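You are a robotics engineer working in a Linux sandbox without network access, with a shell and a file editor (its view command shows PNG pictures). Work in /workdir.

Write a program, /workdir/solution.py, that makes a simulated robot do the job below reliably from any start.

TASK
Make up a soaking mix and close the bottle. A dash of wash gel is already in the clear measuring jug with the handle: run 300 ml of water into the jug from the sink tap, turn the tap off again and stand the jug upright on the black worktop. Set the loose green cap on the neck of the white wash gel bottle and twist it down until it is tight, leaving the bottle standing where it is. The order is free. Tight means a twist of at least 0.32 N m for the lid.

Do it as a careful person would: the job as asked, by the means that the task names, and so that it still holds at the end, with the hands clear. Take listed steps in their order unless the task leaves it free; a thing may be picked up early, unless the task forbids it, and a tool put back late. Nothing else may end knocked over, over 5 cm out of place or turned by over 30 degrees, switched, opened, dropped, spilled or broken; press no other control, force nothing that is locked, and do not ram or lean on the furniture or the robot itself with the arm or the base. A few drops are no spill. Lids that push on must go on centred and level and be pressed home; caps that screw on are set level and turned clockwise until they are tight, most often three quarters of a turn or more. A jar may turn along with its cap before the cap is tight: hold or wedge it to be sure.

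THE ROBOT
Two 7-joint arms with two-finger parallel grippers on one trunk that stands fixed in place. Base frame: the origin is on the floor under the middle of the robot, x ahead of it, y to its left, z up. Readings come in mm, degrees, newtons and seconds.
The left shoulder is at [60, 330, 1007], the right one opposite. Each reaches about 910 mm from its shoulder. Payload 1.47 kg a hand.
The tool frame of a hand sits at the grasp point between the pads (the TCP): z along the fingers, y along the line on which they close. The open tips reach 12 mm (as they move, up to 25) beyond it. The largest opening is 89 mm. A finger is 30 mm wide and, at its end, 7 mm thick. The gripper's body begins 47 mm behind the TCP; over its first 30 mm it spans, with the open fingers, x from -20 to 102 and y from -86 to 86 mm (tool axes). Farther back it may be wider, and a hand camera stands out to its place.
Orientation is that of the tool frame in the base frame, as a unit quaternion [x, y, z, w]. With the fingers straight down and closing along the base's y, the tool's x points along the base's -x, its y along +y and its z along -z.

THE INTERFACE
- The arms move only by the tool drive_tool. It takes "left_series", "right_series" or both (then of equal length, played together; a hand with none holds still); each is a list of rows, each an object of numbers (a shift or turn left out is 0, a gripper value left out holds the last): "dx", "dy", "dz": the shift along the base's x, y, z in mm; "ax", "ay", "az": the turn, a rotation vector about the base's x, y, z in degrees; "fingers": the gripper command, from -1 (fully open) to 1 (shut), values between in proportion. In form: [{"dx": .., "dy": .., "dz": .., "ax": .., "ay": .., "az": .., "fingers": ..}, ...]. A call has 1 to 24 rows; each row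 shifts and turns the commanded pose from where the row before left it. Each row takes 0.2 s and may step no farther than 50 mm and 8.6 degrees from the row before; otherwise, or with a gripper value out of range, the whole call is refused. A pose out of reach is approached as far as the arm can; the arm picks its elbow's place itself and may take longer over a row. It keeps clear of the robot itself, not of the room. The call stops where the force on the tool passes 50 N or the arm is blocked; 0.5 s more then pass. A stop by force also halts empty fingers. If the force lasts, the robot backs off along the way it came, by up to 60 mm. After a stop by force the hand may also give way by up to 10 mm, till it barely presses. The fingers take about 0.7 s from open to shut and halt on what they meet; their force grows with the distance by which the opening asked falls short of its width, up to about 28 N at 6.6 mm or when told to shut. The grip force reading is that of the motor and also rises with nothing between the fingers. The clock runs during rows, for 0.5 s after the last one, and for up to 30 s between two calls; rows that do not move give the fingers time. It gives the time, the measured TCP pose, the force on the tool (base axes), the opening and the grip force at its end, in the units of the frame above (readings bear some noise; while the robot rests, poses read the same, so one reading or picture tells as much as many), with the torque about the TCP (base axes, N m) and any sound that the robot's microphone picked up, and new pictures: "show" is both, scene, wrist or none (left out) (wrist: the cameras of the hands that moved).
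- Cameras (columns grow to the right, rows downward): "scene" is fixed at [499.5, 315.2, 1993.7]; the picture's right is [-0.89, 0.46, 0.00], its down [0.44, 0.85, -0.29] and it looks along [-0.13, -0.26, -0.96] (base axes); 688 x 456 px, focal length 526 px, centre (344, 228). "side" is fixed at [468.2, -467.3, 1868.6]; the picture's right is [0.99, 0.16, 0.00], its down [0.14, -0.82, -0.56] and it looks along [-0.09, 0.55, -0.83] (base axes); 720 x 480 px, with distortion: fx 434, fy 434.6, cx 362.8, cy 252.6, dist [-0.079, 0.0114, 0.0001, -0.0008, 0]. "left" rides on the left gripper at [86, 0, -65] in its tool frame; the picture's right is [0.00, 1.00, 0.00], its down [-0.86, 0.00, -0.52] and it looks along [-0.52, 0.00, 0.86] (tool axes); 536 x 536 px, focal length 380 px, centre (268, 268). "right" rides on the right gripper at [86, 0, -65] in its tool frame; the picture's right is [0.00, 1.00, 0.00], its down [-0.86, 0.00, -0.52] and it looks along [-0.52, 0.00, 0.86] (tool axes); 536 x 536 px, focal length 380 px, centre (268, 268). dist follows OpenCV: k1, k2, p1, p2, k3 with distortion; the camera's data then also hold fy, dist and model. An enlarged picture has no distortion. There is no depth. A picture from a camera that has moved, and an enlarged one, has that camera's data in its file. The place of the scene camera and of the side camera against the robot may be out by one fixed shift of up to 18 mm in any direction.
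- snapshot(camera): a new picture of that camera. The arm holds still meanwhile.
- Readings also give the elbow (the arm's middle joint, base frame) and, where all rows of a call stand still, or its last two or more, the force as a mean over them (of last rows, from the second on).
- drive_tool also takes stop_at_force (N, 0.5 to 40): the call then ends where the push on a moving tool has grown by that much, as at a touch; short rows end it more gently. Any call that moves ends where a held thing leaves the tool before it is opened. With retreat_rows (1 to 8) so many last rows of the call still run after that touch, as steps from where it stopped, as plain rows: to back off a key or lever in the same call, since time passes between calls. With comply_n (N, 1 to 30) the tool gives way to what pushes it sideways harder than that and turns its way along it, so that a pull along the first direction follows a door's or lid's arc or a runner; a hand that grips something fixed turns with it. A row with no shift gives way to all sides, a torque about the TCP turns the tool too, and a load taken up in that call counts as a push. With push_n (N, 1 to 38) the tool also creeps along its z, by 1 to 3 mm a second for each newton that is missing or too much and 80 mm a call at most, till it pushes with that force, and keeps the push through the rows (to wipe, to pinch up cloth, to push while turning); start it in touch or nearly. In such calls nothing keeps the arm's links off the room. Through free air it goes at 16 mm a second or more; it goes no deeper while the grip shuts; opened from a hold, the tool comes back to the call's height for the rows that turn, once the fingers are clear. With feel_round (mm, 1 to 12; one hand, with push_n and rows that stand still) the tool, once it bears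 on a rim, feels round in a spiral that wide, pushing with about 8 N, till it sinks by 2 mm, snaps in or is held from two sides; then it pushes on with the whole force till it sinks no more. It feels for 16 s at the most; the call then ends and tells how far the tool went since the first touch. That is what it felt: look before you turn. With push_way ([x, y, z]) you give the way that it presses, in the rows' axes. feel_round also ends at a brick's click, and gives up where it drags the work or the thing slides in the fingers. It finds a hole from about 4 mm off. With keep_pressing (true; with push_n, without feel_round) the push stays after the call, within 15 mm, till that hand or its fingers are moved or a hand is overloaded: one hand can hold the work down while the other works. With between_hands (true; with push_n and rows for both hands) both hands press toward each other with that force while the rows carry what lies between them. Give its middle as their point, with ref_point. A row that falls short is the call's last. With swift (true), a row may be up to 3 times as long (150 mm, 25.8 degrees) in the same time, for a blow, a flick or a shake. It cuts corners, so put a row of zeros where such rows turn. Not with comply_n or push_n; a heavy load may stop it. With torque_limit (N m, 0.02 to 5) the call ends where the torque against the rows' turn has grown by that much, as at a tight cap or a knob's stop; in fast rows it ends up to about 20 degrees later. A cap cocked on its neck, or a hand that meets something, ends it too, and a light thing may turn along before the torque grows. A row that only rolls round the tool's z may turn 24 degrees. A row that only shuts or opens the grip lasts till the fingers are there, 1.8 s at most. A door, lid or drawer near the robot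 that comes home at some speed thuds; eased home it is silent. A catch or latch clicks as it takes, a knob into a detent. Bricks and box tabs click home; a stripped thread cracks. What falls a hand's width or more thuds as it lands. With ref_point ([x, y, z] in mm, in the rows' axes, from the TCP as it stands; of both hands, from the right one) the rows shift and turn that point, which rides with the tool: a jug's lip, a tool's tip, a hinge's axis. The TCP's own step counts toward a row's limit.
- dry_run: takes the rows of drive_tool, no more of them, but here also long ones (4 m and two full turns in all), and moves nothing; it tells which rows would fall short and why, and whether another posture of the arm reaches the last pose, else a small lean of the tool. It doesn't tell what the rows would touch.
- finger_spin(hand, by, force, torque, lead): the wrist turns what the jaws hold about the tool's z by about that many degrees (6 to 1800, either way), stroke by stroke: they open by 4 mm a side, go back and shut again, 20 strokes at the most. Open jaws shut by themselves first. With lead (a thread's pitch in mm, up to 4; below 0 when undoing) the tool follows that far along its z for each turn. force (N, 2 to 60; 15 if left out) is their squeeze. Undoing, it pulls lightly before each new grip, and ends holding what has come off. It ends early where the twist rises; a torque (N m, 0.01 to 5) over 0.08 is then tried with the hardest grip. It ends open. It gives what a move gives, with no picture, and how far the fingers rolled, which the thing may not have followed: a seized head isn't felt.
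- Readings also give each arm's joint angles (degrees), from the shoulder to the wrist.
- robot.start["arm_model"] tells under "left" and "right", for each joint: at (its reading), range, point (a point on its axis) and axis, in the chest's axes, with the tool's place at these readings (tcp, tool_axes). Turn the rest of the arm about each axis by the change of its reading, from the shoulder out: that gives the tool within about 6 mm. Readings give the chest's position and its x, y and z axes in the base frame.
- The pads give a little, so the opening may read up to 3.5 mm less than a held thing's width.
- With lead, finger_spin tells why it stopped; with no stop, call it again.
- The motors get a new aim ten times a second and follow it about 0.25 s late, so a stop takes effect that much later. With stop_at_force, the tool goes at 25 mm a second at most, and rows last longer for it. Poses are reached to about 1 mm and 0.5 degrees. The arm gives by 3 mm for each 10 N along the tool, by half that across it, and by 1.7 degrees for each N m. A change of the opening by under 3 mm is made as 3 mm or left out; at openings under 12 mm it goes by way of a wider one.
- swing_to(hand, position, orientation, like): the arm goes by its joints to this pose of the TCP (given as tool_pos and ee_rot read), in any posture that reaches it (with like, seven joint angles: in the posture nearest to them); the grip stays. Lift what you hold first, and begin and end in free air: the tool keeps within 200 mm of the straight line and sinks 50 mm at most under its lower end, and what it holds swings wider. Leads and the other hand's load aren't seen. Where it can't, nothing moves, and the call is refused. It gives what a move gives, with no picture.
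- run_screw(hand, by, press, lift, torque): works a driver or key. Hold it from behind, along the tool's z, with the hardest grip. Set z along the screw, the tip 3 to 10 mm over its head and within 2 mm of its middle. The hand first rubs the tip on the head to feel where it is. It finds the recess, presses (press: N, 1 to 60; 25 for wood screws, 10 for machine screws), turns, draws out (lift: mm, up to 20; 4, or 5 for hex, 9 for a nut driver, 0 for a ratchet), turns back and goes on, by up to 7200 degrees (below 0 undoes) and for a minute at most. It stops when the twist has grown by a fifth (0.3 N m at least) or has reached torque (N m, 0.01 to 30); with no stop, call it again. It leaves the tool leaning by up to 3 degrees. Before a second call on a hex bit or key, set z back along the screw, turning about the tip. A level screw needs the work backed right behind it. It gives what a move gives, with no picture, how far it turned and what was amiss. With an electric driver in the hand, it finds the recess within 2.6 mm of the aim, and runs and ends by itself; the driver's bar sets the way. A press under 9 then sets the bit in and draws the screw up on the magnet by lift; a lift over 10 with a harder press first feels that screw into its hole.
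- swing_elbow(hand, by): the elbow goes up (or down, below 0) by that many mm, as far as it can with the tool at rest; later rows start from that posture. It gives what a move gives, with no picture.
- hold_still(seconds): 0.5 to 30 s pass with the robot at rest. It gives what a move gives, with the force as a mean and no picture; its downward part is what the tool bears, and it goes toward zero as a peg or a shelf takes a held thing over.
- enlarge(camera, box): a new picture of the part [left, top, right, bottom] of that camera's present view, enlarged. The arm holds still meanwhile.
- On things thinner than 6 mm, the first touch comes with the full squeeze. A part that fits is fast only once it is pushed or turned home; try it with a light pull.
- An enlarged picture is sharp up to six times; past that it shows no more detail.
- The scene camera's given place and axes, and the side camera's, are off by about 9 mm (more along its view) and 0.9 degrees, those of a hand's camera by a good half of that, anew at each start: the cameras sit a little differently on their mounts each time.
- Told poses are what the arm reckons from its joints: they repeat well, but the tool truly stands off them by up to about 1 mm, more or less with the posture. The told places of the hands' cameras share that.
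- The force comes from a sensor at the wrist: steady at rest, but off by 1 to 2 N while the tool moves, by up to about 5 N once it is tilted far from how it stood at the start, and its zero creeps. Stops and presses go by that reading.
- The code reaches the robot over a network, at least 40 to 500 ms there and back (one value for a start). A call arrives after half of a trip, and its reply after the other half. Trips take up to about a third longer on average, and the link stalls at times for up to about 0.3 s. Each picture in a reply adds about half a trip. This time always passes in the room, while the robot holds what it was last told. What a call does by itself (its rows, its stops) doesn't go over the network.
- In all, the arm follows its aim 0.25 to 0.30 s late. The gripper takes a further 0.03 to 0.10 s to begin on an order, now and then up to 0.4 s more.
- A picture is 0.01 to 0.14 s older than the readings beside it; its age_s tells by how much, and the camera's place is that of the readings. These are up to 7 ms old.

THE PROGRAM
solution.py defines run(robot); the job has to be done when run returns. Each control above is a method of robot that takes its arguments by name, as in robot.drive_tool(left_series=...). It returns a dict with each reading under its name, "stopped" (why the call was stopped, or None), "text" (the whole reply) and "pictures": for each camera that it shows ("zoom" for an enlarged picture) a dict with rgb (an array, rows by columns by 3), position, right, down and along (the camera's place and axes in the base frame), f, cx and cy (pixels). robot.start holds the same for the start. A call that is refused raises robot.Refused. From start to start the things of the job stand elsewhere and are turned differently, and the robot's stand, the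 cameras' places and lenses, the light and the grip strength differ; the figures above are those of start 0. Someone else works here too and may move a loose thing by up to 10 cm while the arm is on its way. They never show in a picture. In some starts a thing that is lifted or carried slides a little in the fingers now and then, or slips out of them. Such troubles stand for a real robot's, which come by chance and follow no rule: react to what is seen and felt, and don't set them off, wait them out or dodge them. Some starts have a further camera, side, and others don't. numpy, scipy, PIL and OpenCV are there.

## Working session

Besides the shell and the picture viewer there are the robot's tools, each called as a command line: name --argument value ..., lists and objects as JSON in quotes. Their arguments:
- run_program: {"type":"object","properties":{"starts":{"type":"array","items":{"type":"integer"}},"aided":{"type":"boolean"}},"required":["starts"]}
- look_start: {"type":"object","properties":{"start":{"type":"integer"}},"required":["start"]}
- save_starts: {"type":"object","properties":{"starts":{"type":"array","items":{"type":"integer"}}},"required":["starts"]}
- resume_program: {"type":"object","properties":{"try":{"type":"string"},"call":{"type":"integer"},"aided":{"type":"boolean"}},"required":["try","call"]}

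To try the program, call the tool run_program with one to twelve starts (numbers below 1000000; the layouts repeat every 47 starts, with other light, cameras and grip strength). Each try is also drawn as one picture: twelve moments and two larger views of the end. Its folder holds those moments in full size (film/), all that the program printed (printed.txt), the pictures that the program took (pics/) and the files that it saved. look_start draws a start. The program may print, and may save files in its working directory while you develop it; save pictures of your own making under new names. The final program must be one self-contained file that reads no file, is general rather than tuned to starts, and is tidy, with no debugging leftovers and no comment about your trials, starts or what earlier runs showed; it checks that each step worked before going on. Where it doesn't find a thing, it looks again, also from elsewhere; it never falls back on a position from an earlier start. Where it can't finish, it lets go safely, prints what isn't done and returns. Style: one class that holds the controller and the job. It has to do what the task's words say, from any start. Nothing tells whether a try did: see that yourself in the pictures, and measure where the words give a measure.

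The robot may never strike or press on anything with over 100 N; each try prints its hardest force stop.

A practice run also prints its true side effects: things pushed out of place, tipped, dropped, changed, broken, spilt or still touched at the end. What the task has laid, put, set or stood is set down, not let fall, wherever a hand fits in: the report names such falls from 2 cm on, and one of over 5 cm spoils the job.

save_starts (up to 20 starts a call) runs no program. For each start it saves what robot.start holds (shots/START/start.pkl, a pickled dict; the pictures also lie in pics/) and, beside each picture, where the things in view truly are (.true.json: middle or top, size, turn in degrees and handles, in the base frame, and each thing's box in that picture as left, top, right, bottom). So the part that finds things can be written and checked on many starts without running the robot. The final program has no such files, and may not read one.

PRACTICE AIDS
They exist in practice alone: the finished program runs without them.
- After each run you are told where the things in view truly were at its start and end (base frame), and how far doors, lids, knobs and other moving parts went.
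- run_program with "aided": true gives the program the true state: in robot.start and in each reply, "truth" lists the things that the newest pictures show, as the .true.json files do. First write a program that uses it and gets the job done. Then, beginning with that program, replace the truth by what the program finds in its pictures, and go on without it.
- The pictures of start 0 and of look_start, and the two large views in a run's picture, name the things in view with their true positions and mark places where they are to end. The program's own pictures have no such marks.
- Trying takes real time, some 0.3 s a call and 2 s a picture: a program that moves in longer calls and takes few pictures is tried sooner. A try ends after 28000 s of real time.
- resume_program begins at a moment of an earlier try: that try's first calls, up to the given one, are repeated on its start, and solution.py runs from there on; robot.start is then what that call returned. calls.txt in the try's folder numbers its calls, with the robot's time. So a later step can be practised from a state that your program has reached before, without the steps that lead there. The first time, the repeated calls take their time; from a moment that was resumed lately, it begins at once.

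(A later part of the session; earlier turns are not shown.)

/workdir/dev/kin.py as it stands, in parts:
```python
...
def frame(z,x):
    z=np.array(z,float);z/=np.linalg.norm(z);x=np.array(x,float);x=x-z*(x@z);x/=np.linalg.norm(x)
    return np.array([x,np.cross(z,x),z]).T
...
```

View /tmp/m.png

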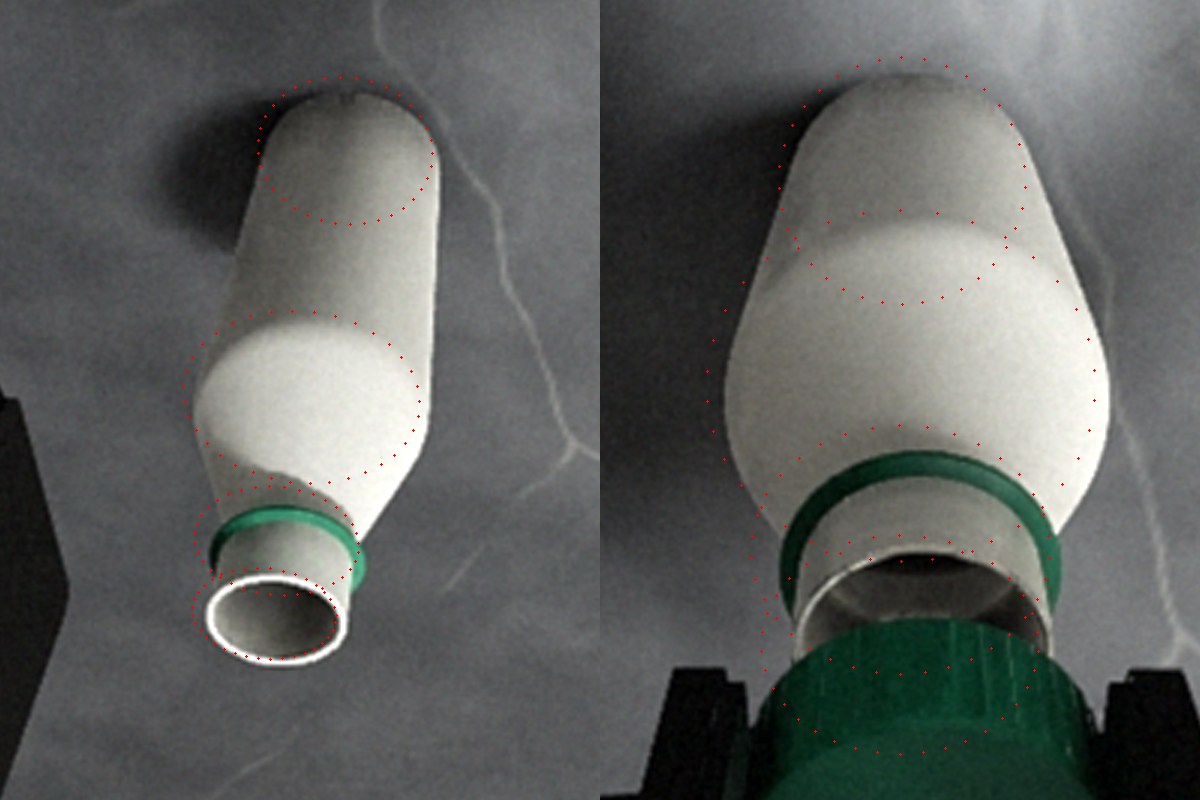

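```bash
cd /workdir; cat > src/a_head.py <<'E'
"""Runs 300 ml of tap water into the measuring jug and screws the cap onto the wash gel bottle.

Lengths are in mm, angles in degrees, forces in N and torques in N m. A pose is a pair (place, axes).
"""
import itertools

import cv2
import numpy as np
from scipy.ndimage import map_coordinates
from scipy.spatial.transform import Rotation

LEFT, RIGHT = "left", "right"
JUG, BOTTLE, CAP, CUP, TAP = "jug", "bottle", "cap", "cup", "tap"
UP = np.array([0.0, 0.0, 1.0])

# The job.
WATER = 300.0
WATER_WEIGHT = 0.00981
TIGHT = 0.32

# The robot: the widest opening, a hand camera's place and axes (right, down, along) in the tool frame,
# and the least bend of the elbow joint that a plan may ask for.
OPEN = 88.8
CAMERA_PLACE = np.array([86.0, 0.0, -65.0])
CAMERA_AXES = np.array([[0.0, 1.0, 0.0], [-0.856, 0.0, -0.517], [-0.517, 0.0, 0.856]]).T
ELBOW_STRAIGHT = 30.0

# The loose things: radii, and heights above the floor as they stand on the worktop.
WORKTOP = 920.0
JUG_RADIUS, JUG_TOP, JUG_TAPER = 52.5, 1050.0, 3.5
JUG_HANDLE = [((55, 0, 1030), (90, 0, 1030), 8), ((90, 0, 1030), (90, 0, 955), 8)]
BOTTLE_RADIUS, BOTTLE_SHOULDER, NECK_RADIUS, NECK_TOP = 33.0, 1050.0, 16.0, 1118.0
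CAP_RADIUS, CAP_HEIGHT, CAP_OVERLAP = 19.0, 16.0, 9.5
CUP_RADIUS, CUP_TOP = 30.0, 990.0

# The sink unit in its own frame: the origin is on the floor under the tap, and x points to the back wall.
SPOUT = (-217, -22, 1124)
LEVER_PIVOT, LEVER_GRIP = (0, -59, 992), (-69, -59, 1008)
TAP_BEND = [(-108.5 * (1 - np.cos(a)), -11 * (1 - np.cos(a)), 1130 + 104 * np.sin(a)) for a in np.linspace(0, np.pi, 7)]
TAP_RODS = [((0, 0, 920), (0, 0, 1030), 22), ((0, 0, 1030), TAP_BEND[0], 12), ((0, 0, 992), (0, -52, 992), 20),
            ((0, -59, 1000), (-83, -59, 1008), 12)] + [(a, b, 12) for a, b in zip(TAP_BEND, TAP_BEND[1:])]
SOAP_DISH, SOAP_RADIUS = (20, -155, 990), 62.0
BACK_WALL, SIDE_WALL, SHELF_FRONT, SHELF_BOTTOM = 109.0, -394.0, -131.0, 1560.0
JUG_STANDS = list(itertools.product(range(-340, 1, 40), range(360, 881, 40)))


def unit(v):
    v = np.asarray(v, float)
    return v / np.maximum(np.linalg.norm(v, axis=-1, keepdims=True), 1e-9)


def heading(angle):
    """The level unit vector (or vectors) at this azimuth."""
    a = np.radians(angle)
    return np.stack([np.cos(a), np.sin(a), np.zeros_like(a)], -1)


def azimuth(v):
    return float(np.degrees(np.arctan2(v[1], v[0])))


def wrap(angle):
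    return (angle + 180) % 360 - 180


def turn(vector):
    """The rotation matrix of a rotation vector."""
    return cv2.Rodrigues(np.radians(np.asarray(vector, float)))[0]


def turn_between(start, end):
    """The rotation vector that takes one orientation to another."""
    return Rotation.from_matrix(end @ start.T).as_rotvec(degrees=True)


def placed(points, place):
    """Points of a thing's own frame in the base frame; the place is x, y and the turn about the vertical."""
    return np.asarray(points, float) @ turn(UP * place[2]).T + (place[0], place[1], 0)


def shifted(pose, by):
    return pose[0] + by, pose[1]


def swivelled(pose, centre, rotation):
    """The pose after a turn about a point."""
    return centre + turn(rotation) @ (pose[0] - centre), turn(rotation) @ pose[1]


def leaning(facing, tilt):
    """A tool that points down with its camera on the side `facing`, its tips swung that way by `tilt`."""
    return turn(UP * facing) @ turn((0, -tilt, 0)) @ np.diag([1.0, -1.0, -1.0])


def looking(eye, target, facing):
    """The tool pose that has its camera at `eye`, aimed at `target`, with the picture's top toward `facing`."""
    along = unit(np.subtract(target, eye))
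    down = unit(along * (along @ heading(facing)) - heading(facing))
    axes = np.array([np.cross(down, along), down, along]).T @ CAMERA_AXES.T
    return np.asarray(eye, float) - axes @ CAMERA_PLACE, axes


def glide(start, end, long_way=False, step=35.0, swivel=7.0):
    """The poses on the straight way to another pose; a turn about the vertical keeps a held thing level."""
    (p0, a0), (p1, a1) = start, end
    twist = wrap(2 * azimuth(Rotation.from_matrix(a1 @ a0.T).as_quat()[:1:-1]))
    swing = turn_between(a0, turn(-UP * twist) @ a1)
    if long_way:
        twist -= np.copysign(360.0, twist)
    n = int(max(np.linalg.norm(p1 - p0) / step, np.hypot(np.linalg.norm(swing), twist) / swivel)) + 1
    return [(p0 + (p1 - p0) * t, turn(UP * twist * t) @ turn(swing * t) @ a0) for t in np.arange(1, n + 1) / n]


def tip_depth(gap):
    """How far the finger tips reach past the TCP at this opening."""
    return np.sqrt(55.0 ** 2 - (gap / 2 - 9) ** 2) - 30.2


def hand_balls(gap):
    """Balls (x, y, z, radius) in the tool frame that cover the hand at this opening."""
    tip = tip_depth(gap)
    balls = [(93, 0, -82, 22), (62, 0, -106, 13), (-38, 0, -102, 25), (0, 0, -70, 28), (0, 0, -170, 52),
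             (0, 0, -215, 46), (0, 0, -252, 46)]
    for side in (-1, 1):
        for x in (-10, 10):
            balls.append((x, side * (gap / 2 + 3.5), tip - 6, 6))
            balls += [(x, side * (gap / 2 + 6.5), tip - back, 7.5) for back in (19, 31, 43)]
        balls += [(0, side * (gap / 2 + 12), tip - 56, 15), (0, side * (42 + 0.38 * gap), -46 - 0.25 * gap, 13),
                  (0, side * 30, -70, 29), (0, side * 26, -100, 34), (0, side * 20, -128, 40)]
    return np.array(balls, float)


def jug_balls(place, grip):
    """Balls in the tool frame that cover the jug standing at `place` in a hand at the pose `grip`."""
    points = [heading(a) * (32 + z / 14) + UP * (WORKTOP + z) for a in range(0, 360, 45) for z in (15, 48, 82, 115)]
    points += [(85, 0, z) for z in (960, 985, 1010, 1030)]
    return np.c_[(placed(points, place) - grip[0]) @ grip[1], np.full(len(points), 15.0)]
E
cat > src/c_ctrl.py <<'E'


class SoakingMix:
    """The controller of both arms, and the job. A step that goes wrong raises RuntimeError."""

    def __init__(self, robot):
        self.robot = robot
        self.state = robot.start
        chest, chest_axes = np.array(self.state["chest position"]), np.array(self.state["chest axes"])
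        self.arms = {hand: dict(at=np.array(m["at"]), limits=np.array(m["range"]).T,
                                points=chest + np.array(m["point"]) @ chest_axes,
                                axes=unit(np.array(m["axis"]) @ chest_axes),
                                tcp=chest + np.array(m["tcp"]) @ chest_axes,
                                tool=(np.array(m["tool_axes"]) @ chest_axes).T)
                     for hand, m in robot.start["arm_model"].items()}
        self.mounts = {}
        self.places = {}
        self.water = 0.0
        self.cap_is_on = False

    # ---- Readings and plain moves

    def reading(self, hand, name):
        return np.array(self.state[f"{hand}_{name}"], float)

    def pose(self, hand):
        return self.reading(hand, "tool_pos"), Rotation.from_quat(self.reading(hand, "ee_rot")).as_matrix()

    def posture(self, hand):
        return self.pose(hand), self.reading(hand, "joint angles")

    def gap(self, hand):
        return float(self.reading(hand, "finger_gap"))

    def rest(self, seconds=0.5):
        self.state = self.robot.hold_still(seconds=seconds)

    def force(self, hand, seconds=0.5):
        """The mean upward force on the resting tool."""
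        self.rest(seconds)
        return self.reading(hand, "mean force")[2]

    @staticmethod
    def row(shift=(0, 0, 0), rotation=(0, 0, 0)):
        return dict(zip(("dx", "dy", "dz", "ax", "ay", "az"), map(float, (*shift, *rotation))))

    def drive(self, hand, rows, **options):
        """Plays rows of any number. Returns why they were stopped, or None."""
        for first in range(0, len(rows), 24):
            self.state = self.robot.drive_tool(**{f"{hand}_series": rows[first:first + 24]}, **options)
            if self.state["stopped"]:
                break
        return self.state["stopped"]

    def follow(self, hand, poses, **options):
        """Goes through these poses and lets the arm settle. Returns why it was stopped, or None."""
        poses = [self.pose(hand)] + list(poses)
        rows = [self.row(p1 - p0, turn_between(a0, a1)) for (p0, a0), (p1, a1) in zip(poses, poses[1:])]
        stopped = self.drive(hand, rows, **options)
        self.rest()
        return stopped

    def move(self, hand, pose, step=15.0, **options):
        """Goes straight to a pose. Returns why it was stopped, or None."""
        return self.follow(hand, glide(self.pose(hand), pose, step=step), **options)

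    def reach_for(self, hand, pose, what):
        """Goes straight to a pose, and backs out again if something is in the way."""
        start = self.pose(hand)
        if self.move(hand, pose, 5.0, stop_at_force=6.0) or np.linalg.norm(self.pose(hand)[0] - pose[0]) > 5:
            self.move(hand, start)
            raise RuntimeError(f"the {hand} hand did not get to the {what}")
        self.move(hand, pose)

    def swivel(self, hand, centre, rotation, step, **options):
        """Turns the tool about a point, in one call. Returns why it was stopped, or None."""
        n = min(24, int(np.linalg.norm(rotation) / step) + 1)
        return self.drive(hand, [self.row(rotation=rotation / n)] * n,
                          ref_point=(centre - self.pose(hand)[0]).tolist(), **options)

    def set_fingers(self, hand, gap):
        self.drive(hand, [dict(fingers=float(np.clip(1 - 2 * gap / OPEN, -1, 1)))])

    # ---- Kinematics and planning

    def forward(self, hand, joints):
        """The tool's place and axes, and each joint's point and axis, at these joint angles."""
        arm = self.arms[hand]
        rotation, shift, points, axes = np.eye(3), np.zeros(3), [], []
        for point, axis, angle in zip(arm["points"], arm["axes"], joints - arm["at"]):
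            points.append(rotation @ point + shift)
            axes.append(rotation @ axis)
            rotation = rotation @ turn(axis * angle)
            shift = points[-1] - rotation @ point
        return rotation @ arm["tcp"] + shift, rotation @ arm["tool"], np.array(points), np.array(axes)

    def inverse(self, hand, pose, joints):
        """Joint angles close to these that reach the pose clear of the joints' stops, or None."""
        low, high = self.arms[hand]["limits"] + [[8], [-8]]
        low[3] = ELBOW_STRAIGHT
        low, high, start = np.minimum(low, joints), np.maximum(high, joints), joints
        for _ in range(15):
            place, tool, points, axes = self.forward(hand, joints)
            miss = np.r_[(pose[0] - place) / 300, cv2.Rodrigues(pose[1] @ tool.T)[0].ravel()]
            if np.abs(miss).max() < 2e-3:
                return joints if np.abs(joints - start).max() < 35 else None
            jacobian = np.r_[np.cross(axes, place - points).T / 300, axes.T]
            step = np.degrees(jacobian.T @ np.linalg.solve(jacobian @ jacobian.T + 5e-4 * np.eye(6), miss))
            joints = np.clip(joints + step * min(1, 20 / np.abs(step).max()), low, high)
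        return None

    def shoulder(self, hand):
        return self.arms[hand]["points"][1]

    def body(self, hand, pose, joints, balls):
        """The balls of the hand at this pose in the base frame, with balls along the forearm if joints are given."""
        balls = np.c_[pose[0] + balls[:, :3] @ pose[1].T, balls[:, 3]]
        if joints is None:
            return balls
        elbow, wrist = self.forward(hand, joints)[2][3:5]
        return np.r_[balls, np.c_[np.linspace(elbow, wrist, 7), np.full(7, 55.0)]]

    def clearance(self, hand, balls, skip=()):
        """The least distance from these balls to the room, the other arm and the things not named in `skip`."""
        points, other = balls[:, :3], LEFT if hand == RIGHT else RIGHT
        rods = [(b[:3], b[:3], b[3]) for b in self.body(other, *self.posture(other), hand_balls(self.gap(other)))]
        rods += [(self.shoulder(h) - 300 * UP, self.shoulder(h), 75) for h in (LEFT, RIGHT)]
        gaps = [] if WORKTOP in skip else [points[:, 2] - WORKTOP]
        drums = {JUG: [(JUG_RADIUS + 2, JUG_TOP)], CUP: [(CUP_RADIUS, CUP_TOP)],
                 CAP: [(CAP_RADIUS, WORKTOP + CAP_HEIGHT)],
                 BOTTLE: [(BOTTLE_RADIUS, BOTTLE_SHOULDER + 15), (CAP_RADIUS + 3, NECK_TOP + 6)]}
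        drums = [(self.places[name], *size) for name in drums if name in self.places and name not in skip
                 for size in drums[name]]
        for name, shape in ((JUG, JUG_HANDLE), (TAP, TAP_RODS)):
            if name in self.places:
                rods += [(*placed((a, b), self.places[name]), radius) for a, b, radius in shape]
        if TAP in self.places:
            x, y, z = ((points - placed((0, 0, 0), self.places[TAP])) @ turn(UP * self.places[TAP][2])).T
            gaps += [BACK_WALL - x, y - SIDE_WALL, np.maximum(SHELF_FRONT - x, SHELF_BOTTOM - z)]
            drums.append((placed(SOAP_DISH, self.places[TAP]), SOAP_RADIUS, SOAP_DISH[2]))
        for place, radius, top in drums:
            beside = np.linalg.norm(points[:, :2] - place[:2], axis=1) - radius
            gaps.append(np.hypot(np.maximum(beside, 0), np.maximum(points[:, 2] - top, 0)))
        starts, ends, radii = map(np.array, zip(*rods))
        offsets, spans = points[:, None] - starts, ends - starts
        along = np.clip(np.sum(offsets * spans, 2) / np.maximum(np.sum(spans ** 2, 1), 1), 0, 1)
        gaps.append(np.min(np.linalg.norm(offsets - along[..., None] * spans, axis=2) - radii, 1))
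        return np.min(np.min(gaps, 0) - balls[:, 3])

    def trace(self, hand, posture, poses, balls, skip=()):
        """The posture at the end of these poses and the clearance along them; None and -inf if out of reach."""
        joints, bodies = posture[1], []
        for pose in poses:
            joints = self.inverse(hand, pose, joints)
            if joints is None:
                return None, -np.inf
            bodies.append(self.body(hand, pose, joints, balls))
        return (poses[-1], joints), self.clearance(hand, np.concatenate(bodies), skip)

    def straight(self, hand, posture, goal, balls, skip=()):
        """The posture after a straight move, or None if that move is not free."""
        if posture is None:
            return None
        end, room = self.trace(hand, posture, glide(posture[0], goal, step=20.0), balls, skip)
        return end if room > 6 else None

    def route(self, hand, posture, goal, balls):
        """The poses of a free way to the goal, direct or over the things, and the posture there; or two Nones."""
        if posture is None:
            return None, None
        ends = min(self.clearance(hand, self.body(hand, pose, None, balls)) for pose in (posture[0], goal))
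        best, most_room = (None, None), min(6, ends - 2)
        for long_way, (height, pull) in itertools.product((False, True), DETOURS):
            start, end = [(np.r_[(p + (self.shoulder(hand) - p) * pull)[:2], max(p[2], height)], axes)
                          for p, axes in (posture[0], goal)]
            poses = glide(start, end, long_way)
            if height:
                poses = glide(posture[0], start) + poses + glide(end, goal)
            there, room = self.trace(hand, posture, poses, balls)
            if room > most_room:
                best, most_room = (poses, there), room
            if most_room > min(35, ends - 2) and best[0]:
                break
        return best

    def travel(self, hand, goal, load=()):
        """Takes the hand, with the balls of what it carries, along a free way to the goal."""
        poses, _ = self.route(hand, self.posture(hand), goal, np.vstack([hand_balls(self.gap(hand)), *load]))
        if poses is None:
            raise RuntimeError(f"the {hand} hand finds no free way")
        stopped = self.follow(hand, poses)
        if stopped or np.linalg.norm(self.pose(hand)[0] - goal[0]) > 10:
            raise RuntimeError(f"the {hand} hand did not arrive: {stopped}")
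        self.move(hand, goal)
E
python3 - <<'E'
import re
s=open('/workdir/src/a_head.py').read()
s=s.replace('''ELBOW_STRAIGHT = 30.0
''','''ELBOW_STRAIGHT = 30.0

# Ways between two poses: the least height in between, and the share by which both ends are drawn to the shoulder.
DETOURS = [(0, 0), (1200, 0), (1290, 0), (1290, 0.2), (1380, 0.2)]

# Where the hand cameras look from: eye, target and facing.
SINK_VIEWS = [((560, -400, 1420), (690, -240, 920), 15), ((470, -260, 1430), (600, -230, 920), 0)]
WORKTOP_VIEWS = [((420, 380, 1420), (450, 390, 920), 0), ((580, 390, 1390), (630, 400, 920), 0),
                 ((580, 130, 1390), (630, 100, 920), -20), ((420, 110, 1420), (450, 80, 920), -20)]
''')
open('/workdir/src/a_head.py','w').write(s)
E
cat > src/e_jug.py <<'E'

    # ---- The water

    def at_sink(self, point):
        return placed(point, self.places[TAP])

    @staticmethod
    def rim_grip(place, side, facing, tilt):
        """The pose that pinches the jug's rim at the azimuth `side`, square to its sloping wall."""
        axes = turn(heading(side + 90) * JUG_TAPER) @ leaning(facing, tilt)
        return placed((0, 0, JUG_TOP - 5), place) + heading(side) * (JUG_RADIUS - 3) - heading(facing) * 2, axes

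    @staticmethod
    def carried(grip, centre, goal, twist):
        """The pose in which a hand that has the jug by `grip` holds it turned and with its rim's centre at `goal`."""
        return shifted(swivelled(grip, centre, UP * twist), goal - centre)

    def under_spout(self, grip, side, facing, twist):
        """The poses that hold the jug, turned by `twist`, in front of the spout and under it."""
        centre = placed((0, 0, JUG_TOP), self.places[JUG])
        goal = np.r_[self.at_sink(SPOUT)[:2], JUG_TOP + 25] - 14 * heading(facing + twist) + 5 * heading(side + twist)
        under = self.carried(grip, centre, goal, twist)
        return shifted(under, -110 * heading(facing + twist)), under

    def plan_jug(self):
        """Side, facing and tilt of a grip on the jug, and the turn with which it can be held under the spout."""
        place, fingers, grips = self.places[JUG], hand_balls(33), []
        to_spout = azimuth(self.at_sink(SPOUT) - self.shoulder(LEFT))
        for facing, way, tilt in itertools.product(to_spout + np.arange(-180, 180, 12), (-90, 90), (40, 50)):
            grip = self.rim_grip(place, facing + way, facing, tilt)
            room = self.clearance(LEFT, self.body(LEFT, grip, None, fingers), [JUG])
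            if room > 10:
                cost = abs(facing - to_spout) / 10 + (way > 0) * 8 + (tilt - 40) / 2 - min(room, 30)
                grips.append((cost, facing + way, facing, tilt))
        for _, side, facing, tilt in sorted(grips):
            grip = self.rim_grip(place, side, facing, tilt)
            _, above = self.route(LEFT, self.posture(LEFT), shifted(grip, 65 * UP), fingers)
            lifted = self.straight(LEFT, self.straight(LEFT, above, grip, fingers, [JUG]),
                                   shifted(grip, 25 * UP), fingers, [JUG])
            loaded = np.r_[hand_balls(9), jug_balls(place, grip)]
            for twist in to_spout - facing + np.array([0, -15, 15, -30]):
                before, under = self.under_spout(grip, side, facing, twist)
                del self.places[JUG]
                there = self.straight(LEFT, self.route(LEFT, lifted, before, loaded)[1], under, loaded)
                self.places[JUG] = place
                if there:
                    return side, facing, tilt, twist
        raise RuntimeError("no grip on the jug takes it to the spout")

    def straddle_lever(self):
        """Puts the right hand's open fingers above and below the tap's lever."""
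        axes = turn(UP * (self.places[TAP][2] + 90)) @ turn((0, 30, 0)) @ turn((0, 0, -30))
        grip = self.at_sink(LEVER_GRIP), axes[:, [1, 2, 0]] * (-1, -1, 1)
        self.set_fingers(RIGHT, 62)
        self.travel(RIGHT, shifted(grip, -70 * grip[1][:, 2]))
        self.reach_for(RIGHT, grip, "lever")

    def turn_lever(self, angle, **options):
        """Lifts the lever by this angle, or lowers it if that is below zero."""
        axis = heading(self.places[TAP][2] + 90)
        return self.swivel(RIGHT, self.at_sink(LEVER_PIVOT), axis * angle, 4.0, **options)

    def run_water(self):
        """Runs the tap, more and more slowly, till the jug in the left hand has gained the water's weight."""
        self.set_fingers(RIGHT, 0)
        if not 24 < self.gap(RIGHT) < 46:
            raise RuntimeError("the fingers did not close on the lever")
        empty = self.force(LEFT, 2.0) + self.water * WATER_WEIGHT
        for _ in range(4):
            if self.water > WATER - 7:
                return
            lift, flow, history = 0.0, 0.0, []
            try:
                while self.water + 1.2 * flow < WATER:
                    change = np.clip((np.clip((WATER - self.water) / 6, 4, 18) - flow) / 2.5, -4, 2) if lift else 5.0
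                    if not lift or len(history) > 2 and abs(change) > 0.7:
                        lift, history = lift + change, []
                        if self.turn_lever(change) or lift > 25:
                            raise RuntimeError("no water gets into the jug")
                    self.water = (empty - self.force(LEFT)) / WATER_WEIGHT
                    history.append((self.state["time"], self.water))
                    if len(history) > 2:
                        flow = np.polyfit(*np.transpose(history[-4:]), 1)[0]
                    if self.gap(LEFT) < 2:
                        raise RuntimeError("the jug slipped from the fingers")
            finally:
                self.turn_lever(-lift - 2)
                self.rest(1.5)
                self.water = (empty - self.force(LEFT, 2.0)) / WATER_WEIGHT
                self.turn_lever(2)

    def stand_jug(self, grip, place):
        """Stands the jug, taken from `place` by `grip`, on a free part of the worktop."""
        centre, load = placed((0, 0, JUG_TOP), place), jug_balls(place, grip)
        loaded, stands = np.r_[hand_balls(9), load], []
        others = [self.places[name][:2] for name in (BOTTLE, CAP, CUP) if name in self.places]
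        if BOTTLE in self.places:
            others += list(np.linspace(self.places[BOTTLE][:2], self.shoulder(RIGHT)[:2], 12))
        for spot in self.at_sink([(x, y, JUG_TOP) for x, y in JUG_STANDS]):
            room = min([np.linalg.norm(spot[:2] - other) for other in others], default=np.inf)
            stands.append((np.linalg.norm(spot - self.pose(LEFT)[0]) / 10 - min(room, 240), tuple(spot)))
        for (_, spot), aside in itertools.product(sorted(stands), (0, -40, 40)):
            twist = azimuth(spot - self.shoulder(LEFT)) + aside - azimuth(grip[1][:, 2])
            down = self.carried(grip, centre, np.array(spot), twist)
            above = self.route(LEFT, self.posture(LEFT), shifted(down, 30 * UP), loaded)[1]
            if self.straight(LEFT, self.straight(LEFT, above, down, loaded, [WORKTOP]), shifted(down, 65 * UP),
                             hand_balls(33)):
                break
        else:
            raise RuntimeError("there is no free place for the jug")
        self.travel(LEFT, shifted(down, 30 * UP), load)
        touched = self.move(LEFT, shifted(down, -8 * UP), 1.6, stop_at_force=3.0)
        self.set_fingers(LEFT, 33)
        self.move(LEFT, shifted(self.pose(LEFT), 65 * UP))
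        self.places[JUG] = np.r_[spot[:2], place[2] + twist]
        if not touched:
            raise RuntimeError("the jug was not felt to meet the worktop")

    def fill_jug(self):
        """Holds the jug under the spout with the left hand while the right one works the tap."""
        self.survey(JUG)
        self.straddle_lever()
        side, facing, tilt, twist = self.plan_jug()
        self.set_fingers(LEFT, 33)
        self.travel(LEFT, shifted(self.rim_grip(self.places[JUG], side, facing, tilt), 65 * UP))
        self.confirm(JUG)
        grip = self.rim_grip(self.places[JUG], side, facing, tilt)
        before, under = self.under_spout(grip, side, facing, twist)
        self.reach_for(LEFT, grip, JUG)
        self.set_fingers(LEFT, 0)
        if not 3 < self.gap(LEFT) < 16:
            raise RuntimeError("the fingers did not close on the jug's rim")
        place = self.places.pop(JUG)
        self.move(LEFT, shifted(grip, 25 * UP))
        self.travel(LEFT, before, jug_balls(place, grip))
        self.move(LEFT, under)
        self.run_water()
        self.set_fingers(RIGHT, 62)
        self.move(RIGHT, shifted(self.pose(RIGHT), -70 * self.pose(RIGHT)[1][:, 2]))
        self.travel(RIGHT, looking(*SINK_VIEWS[0]))
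        self.move(LEFT, before)
        self.stand_jug(grip, place)
E
cat > src/f_cap.py <<'E'

    # ---- The cap

    @staticmethod
    def cap_grip(foot, facing, tilt):
        """The pose that holds a cap whose underside is centred at `foot`, the fingers ending just short of that."""
        axes, inset = leaning(facing, tilt), min(tilt / 3, 8.0)
        rise = 2.5 + (16 - inset) * np.sin(np.radians(tilt))
        return foot + rise * UP - axes @ (-inset, 0, tip_depth(2 * CAP_RADIUS)), axes

    def neck(self, depth=0.0):
        return placed((0, 0, NECK_TOP - depth), self.places[BOTTLE])

    def over_neck(self, facing, tilt):
        """The pose from which the left camera sees the bottle's neck past a held cap."""
        return self.cap_grip(self.neck() + 35 * UP - 35 * heading(facing), facing, tilt)

    def plan_strokes(self, posture, tilt):
        """The facing to start from and the length of a turning stroke on the bottle's neck, or None."""
        outward, fingers = azimuth(self.neck() - self.shoulder(LEFT)), hand_balls(52)
        for stroke, aside in itertools.product((100, 70, 45), (0, 40, -40, 80, -80)):
            facing = outward + aside + stroke / 2
            first, last = (self.cap_grip(self.neck(CAP_OVERLAP), f, tilt) for f in (facing, facing - stroke))
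            there = self.route(LEFT, posture, self.over_neck(facing, tilt), fingers)[1]
            for pose in (shifted(first, 40 * UP), first, last, shifted(last, 40 * UP)):
                there = self.straight(LEFT, there, pose, fingers, [BOTTLE])
            if there:
                return facing, stroke
        return None

    def plan_cap(self):
        """The tilt and facing of a grip on the loose cap that also serves on the neck, and the strokes there."""
        foot, fingers = placed((0, 0, WORKTOP), self.places[CAP]), hand_balls(58)
        outward = azimuth(foot - self.shoulder(LEFT))
        for least_room, tilt in itertools.product((20, 8), (0, 15, 25, 35, 45)):
            if not self.plan_strokes(self.posture(LEFT), tilt):
                continue
            for facing in outward + np.array(sorted(range(-165, 181, 15), key=abs)):
                grip = self.cap_grip(foot, facing, tilt)
                if self.clearance(LEFT, self.body(LEFT, grip, None, fingers), [CAP, WORKTOP]) < least_room:
                    continue
                before = shifted(grip, -60 * grip[1][:, 2])
                above = self.route(LEFT, self.posture(LEFT), before, fingers)[1]
                strokes = self.straight(LEFT, above, grip, fingers, [CAP, WORKTOP]) and self.plan_strokes(above, tilt)
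                if strokes:
                    return tilt, facing, strokes
        raise RuntimeError("no grip on the cap takes it to the bottle")

    def take_cap(self, facing, tilt):
        grip = self.cap_grip(placed((0, 0, WORKTOP), self.places[CAP]), facing, tilt)
        self.set_fingers(LEFT, 58)
        self.travel(LEFT, shifted(grip, -60 * grip[1][:, 2]))
        self.confirm(CAP)
        grip = self.cap_grip(placed((0, 0, WORKTOP), self.places[CAP]), facing, tilt)
        self.reach_for(LEFT, grip, CAP)
        self.set_fingers(LEFT, 0)
        self.move(LEFT, shifted(grip, -60 * grip[1][:, 2]))
        del self.places[CAP]
        self.check_cap_held()

    def check_cap_held(self):
        if abs(self.gap(LEFT) - 2 * CAP_RADIUS) > 4:
            raise RuntimeError("the cap is not between the fingers")

    def bottle_grip(self, facing, tilt, short):
        return self.neck(NECK_TOP - BOTTLE_SHOULDER + 18) - short * heading(facing), leaning(facing, tilt)

    def hold_bottle(self):
        """Takes the standing bottle by its body with the right hand. Returns False if it is out of reach."""
        outward, fingers, grips = azimuth(self.neck() - self.shoulder(RIGHT)), hand_balls(OPEN), []
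        for aside, tilt, short in itertools.product(range(-90, 91, 6), (90, 84), (3, 11)):
            grip = self.bottle_grip(outward + aside, tilt, short)
            bodies = [self.body(RIGHT, shifted(grip, -back * grip[1][:, 2]), None, fingers) for back in (0, 35, 70)]
            room = self.clearance(RIGHT, np.concatenate(bodies), [BOTTLE])
            if room > 8 and np.linalg.norm(grip[0] - self.shoulder(RIGHT)) < 910:
                grips.append((abs(aside) / 10 + (90 - tilt + short) / 2 - min(room, 30), outward + aside, tilt, short))
        for _, *choice in sorted(grips)[:40]:
            grip = self.bottle_grip(*choice)
            before = shifted(grip, -70 * grip[1][:, 2])
            there = self.route(RIGHT, self.posture(RIGHT), before, fingers)[1]
            if self.straight(RIGHT, there, grip, fingers, [BOTTLE]):
                break
        else:
            return False
        self.set_fingers(RIGHT, OPEN)
        self.travel(RIGHT, before)
        self.confirm(BOTTLE)
        self.reach_for(RIGHT, self.bottle_grip(*choice), BOTTLE)
        for gap in (76, 70, 0):
            self.set_fingers(RIGHT, gap)
        if abs(self.gap(RIGHT) - 2 * BOTTLE_RADIUS) > 6:
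            raise RuntimeError("the fingers did not close on the bottle")
        return True

    def set_cap_on(self, facing, tilt):
        """Lowers the held cap over the neck. Returns the place of its underside's centre in the tool frame."""
        for attempt in range(7):
            self.move(LEFT, self.over_neck(facing, tilt))
            self.check_cap_held()
            self.confirm(BOTTLE)
            foot, axes = self.cap_in_hand(tilt), leaning(facing, tilt)
            on_rim = self.neck() + heading(120 * attempt + 60 * (attempt > 3)) * np.ceil(attempt / 3) - axes @ foot, axes
            for height in (20, 5, 5):
                self.move(LEFT, shifted(on_rim, height * UP))
            self.move(LEFT, shifted(on_rim, -(CAP_OVERLAP + 4) * UP), 1.2, stop_at_force=2.5)
            if on_rim[0][2] - self.pose(LEFT)[0][2] > CAP_OVERLAP - 3:
                self.cap_is_on = True
                return foot
            self.move(LEFT, shifted(on_rim, 20 * UP), 5.0)
        raise RuntimeError("the cap does not go over the neck")

    def twist(self):
        """The torque that resists a clockwise turn of the left hand about the bottle's axis."""
        arm = (self.pose(LEFT)[0] - self.neck()) / 1000
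        return self.reading(LEFT, "wrist_torque")[2] + np.cross(arm, self.reading(LEFT, "wrist_force"))[2]

    def facing(self):
        return azimuth(self.pose(LEFT)[1][:, 1]) + 90

    def screw_down(self, facing, stroke, push, torque):
        """Turns the gripped cap stroke by stroke till it resists with this torque. Returns the torque reached."""
        turned, reached = 0.0, 0.0
        while True:
            slack = self.twist()
            stopped = self.swivel(LEFT, self.neck(), -UP * stroke, 4.5, push_n=push, push_way=[0, 0, -1],
                                  torque_limit=0.09)
            while stopped and wrap(facing - self.facing()) < stroke and reached < torque:
                self.swivel(LEFT, self.neck(), -UP * 3, 2.0)
                reached = self.twist() - slack
            done = wrap(facing - self.facing())
            turned += done
            self.set_fingers(LEFT, 52)
            if reached >= torque or turned > 720:
                return reached
            self.swivel(LEFT, self.neck(), UP * done, 8.0)
            self.set_fingers(LEFT, 0)
            self.check_cap_held()

    def close_bottle(self):
        self.survey(BOTTLE, CAP)
        tilt, pick_facing, (facing, stroke) = self.plan_cap()
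        self.take_cap(pick_facing, tilt)
        self.travel(LEFT, self.over_neck(facing, tilt))
        self.confirm(BOTTLE)
        held = self.hold_bottle()
        self.set_cap_on(facing, tilt)
        if held:
            self.screw_down(facing, stroke, 5.0, 0.45)
        else:
            self.screw_down(facing, stroke, 14.0, 0.08)
        self.plan = tilt, facing, stroke, held
E
cat > dev/aid.py <<'E'


import json,time
NAMES={'measuring jug':JUG,'wash gel bottle':BOTTLE,'lid':CAP,'sink tap':TAP}
class Logged(SoakingMix):
    def __init__(s,robot):
        super().__init__(robot);s.log=open('log.txt','w');s.true={};s.pics=[]
    def say(s,*a):
        print(*a,file=s.log,flush=True)
    def drive(s,hand,rows,**o):
        t0=time.process_time()
        r=super().drive(hand,rows,**o);st=s.state
        for t in st.get('truth',[]): s.true[t['name']]=t
        s.say(f"{st['time']:6.1f} {hand[0]} n={len(rows)}",{k:v for k,v in o.items() if k not in('ref_point','push_way')} or '',rows[0] if 'fingers' in rows[0] else '',st[hand+'_tool_pos'],'F',st[hand+'_wrist_force'],'T',st[hand+'_wrist_torque'],'g',st[hand+'_finger_gap'],st[hand+'_grasp_force'],'q',np.round(st[hand+'_joint angles']).astype(int).tolist(),st.get('sound') or '',('STOP '+r) if r else '')
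        return r
    def tr(s,*names):
        s.say('    TRUE',[(t['name'],t['centre'],t.get('yaw',t.get('now')),t.get('tilt')) for t in s.state.get('truth',[]) if any(n in t['name'] for n in names)])
for _n in ('plan_jug','plan_cap','hold_bottle','run_water','stand_jug','set_cap_on','screw_down','straddle_lever','take_cap'):
    def _w(f,n):
        def g(s,*a,**k):
            s.say('>>',n);t0=time.process_time();r=f(s,*a,**k);s.say('<<',n,r,'cpu %.1f'%(time.process_time()-t0),'water %.1f'%s.water);return r
        return g
    setattr(Logged,_n,_w(getattr(SoakingMix,_n),_n))
class Aided(Logged):
    def snap(s,hand,tag):
        r=s.robot.snapshot(camera=hand)
        s.pics.append(dict(tag=tag,hand=hand,pos=s.state[hand+'_tool_pos'],rot=s.state[hand+'_ee_rot'],gap=s.gap(hand),truth=r['truth']))
        json.dump(s.pics,open('log.json','w'))
        seen={}
        for t in r['truth']:
            n=CUP if 'cup' in t['name'] else NAMES.get(t['name'])
            if n==TAP: seen[n]=np.array([t['pivot'][0],t['pivot'][1]+43,0.])
            elif n==JUG: seen[n]=np.r_[(np.array(t['centre'])-22*heading(t['yaw']))[:2],t['yaw']]
            elif n==CAP and t['centre'][2]>940: s.captrue=np.array(t['centre'])
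            elif n: seen[n]=np.r_[t['centre'][:2],0.]
        return seen
    def find_sink(s):
        for v in SINK_VIEWS[::-1]:
            s.travel(RIGHT,looking(*v));s.places[TAP]=s.snap(RIGHT,'sink')[TAP]
    def survey(s,*need):
        s.set_fingers(LEFT,OPEN)
        for v in WORKTOP_VIEWS:
            s.travel(LEFT,looking(*v));s.places.update(s.snap(LEFT,'survey'))
        s.say(s.places)
    def confirm(s,name):
        p=s.snap(LEFT,name)[name]
        if np.linalg.norm(p[:2]-s.places[name][:2])>12: s.say('MOVED',name,p,s.places[name]);raise RuntimeError('moved')
        s.places[name]=p
    def cap_in_hand(s,tilt):
        p,a=s.pose(LEFT);f=(s.captrue-8*UP-p)@a
        p0,a0=s.cap_grip(np.zeros(3),0,tilt);s.say('foot',f,-p0@a0)
        return f if np.linalg.norm(f+p0@a0)>1.3 else -p0@a0
E
cat > /tmp/t.py <<'E'
def run(robot):
    j=Aided(robot)
    j.find_sink()
    j.fill_jug()
    j.close_bottle()
E
cat > mk.sh <<'E'
#!/bin/bash
cd /workdir
cat src/[a-z]_*.py "$@" > solution.py && python3 -m py_compile solution.py
E
chmod +x mk.sh; ./mk.sh dev/aid.py /tmp/t.py
python3 - <<'E'
import sys;sys.path.insert(0,'/workdir')
from solution import *
axes = turn(UP * (90)) @ turn((0, 30, 0)) @ turn((0, 0, -30))
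print(np.round(axes[:, [1, 2, 0]] * (-1, -1, 1),3).T)
c,s=np.cos(np.pi/6),.5;b=np.array([0,c,-s]);X=np.array([1.,0,0]);z=c*b+s*X;x=c*X-s*b;print(x,np.cross(z,x),z)
print(leaning(0,30).T)
E
```

```text
[[ 0.866 -0.433  0.25 ]
 [-0.    -0.5   -0.866]
 [ 0.5    0.75  -0.433]]
[ 0.8660254 -0.4330127  0.25     ] [ 0.        -0.5       -0.8660254] [ 0.5        0.75      -0.4330127]
[[ 0.8660254  0.         0.5      ]
 [ 0.        -1.         0.       ]
 [ 0.5        0.        -0.8660254]]
```

run_program --starts '[2]' --aided true

```text
start 2: the program crashed; ended at 11 s after 6 calls; force stops 0; side effects: none; picture: runs/012_start2/film.png
truly, at the start (base frame, mm): measuring jug middle [519.0, 112.0, 985.0], turned -168.0 degrees; black worktop top [630.0, 650.0, 920.0], turned -90.0 degrees; wash gel bottle middle [578.0, 263.0, 1019.0], turned 19.0 degrees; lid middle [570.0, 350.0, 928.0], turned -90.0 degrees
truly, at the end (base frame, mm): measuring jug middle [519.0, 112.0, 985.0], turned -168.0 degrees; black worktop top [630.0, 650.0, 920.0], turned -90.0 degrees; wash gel bottle middle [578.0, 263.0, 1019.0], turned 19.0 degrees; lid middle [570.0, 350.0, 928.0], turned -90.0 degrees
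Traceback (most recent call last):
  File "solution.py", line 687, in run
    j.find_sink()
    ~~~~~~~~~~~^^
  File "solution.py", line 671, in find_sink
    s.travel(RIGHT,looking(*v));s.places[TAP]=s.snap(RIGHT,'sink')[TAP]
                                              ~~~~~~~~~~~~~~~~~~~~^^^^^
KeyError: 'tap'
```

```bash
cd /workdir; python3 - <<'E'
s=open('dev/aid.py').read()
s=s.replace("s.travel(RIGHT,looking(*v));s.places[TAP]=s.snap(RIGHT,'sink')[TAP]","s.travel(RIGHT,looking(*v));s.snap(RIGHT,'sink')\n        w=[t for t in s.robot.start['truth'] if 'worktop' in t['name']][0]['top'];s.places[TAP]=np.array([w[0]+161,w[1]-876,0.])")
open('dev/aid.py','w').write(s)
E
./mk.sh dev/aid.py /tmp/t.py
```

```text
(no output)
```

run_program --starts '[2]' --aided true

```text
start 2: the program ran to its end; ended at 357 s after 214 calls; force stops 0; side effects: detergent bottle is still touched; picture: runs/013_start2/film.png
truly, at the start (base frame, mm): measuring jug middle [519.0, 112.0, 985.0], turned -168.0 degrees; black worktop top [630.0, 650.0, 920.0], turned -90.0 degrees; wash gel bottle middle [578.0, 263.0, 1019.0], turned 19.0 degrees; lid middle [570.0, 350.0, 928.0], turned -90.0 degrees
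truly, at the end (base frame, mm): measuring jug middle [762.0, 494.0, 985.0], turned -173.0 degrees; black worktop top [630.0, 650.0, 920.0], turned -90.0 degrees; wash gel bottle middle [578.0, 263.0, 1019.0], turned 9.0 degrees; lid middle [578.0, 263.0, 1114.0], turned 75.0 degrees; dosing cup middle [750.0, 255.0, 955.0], turned -90.0 degrees
truly, parts that move: sink tap turns from 0 (shut) to 50 (open) degrees: -0 at the start, -0 to 11 on the way, 1.3 at the end
```

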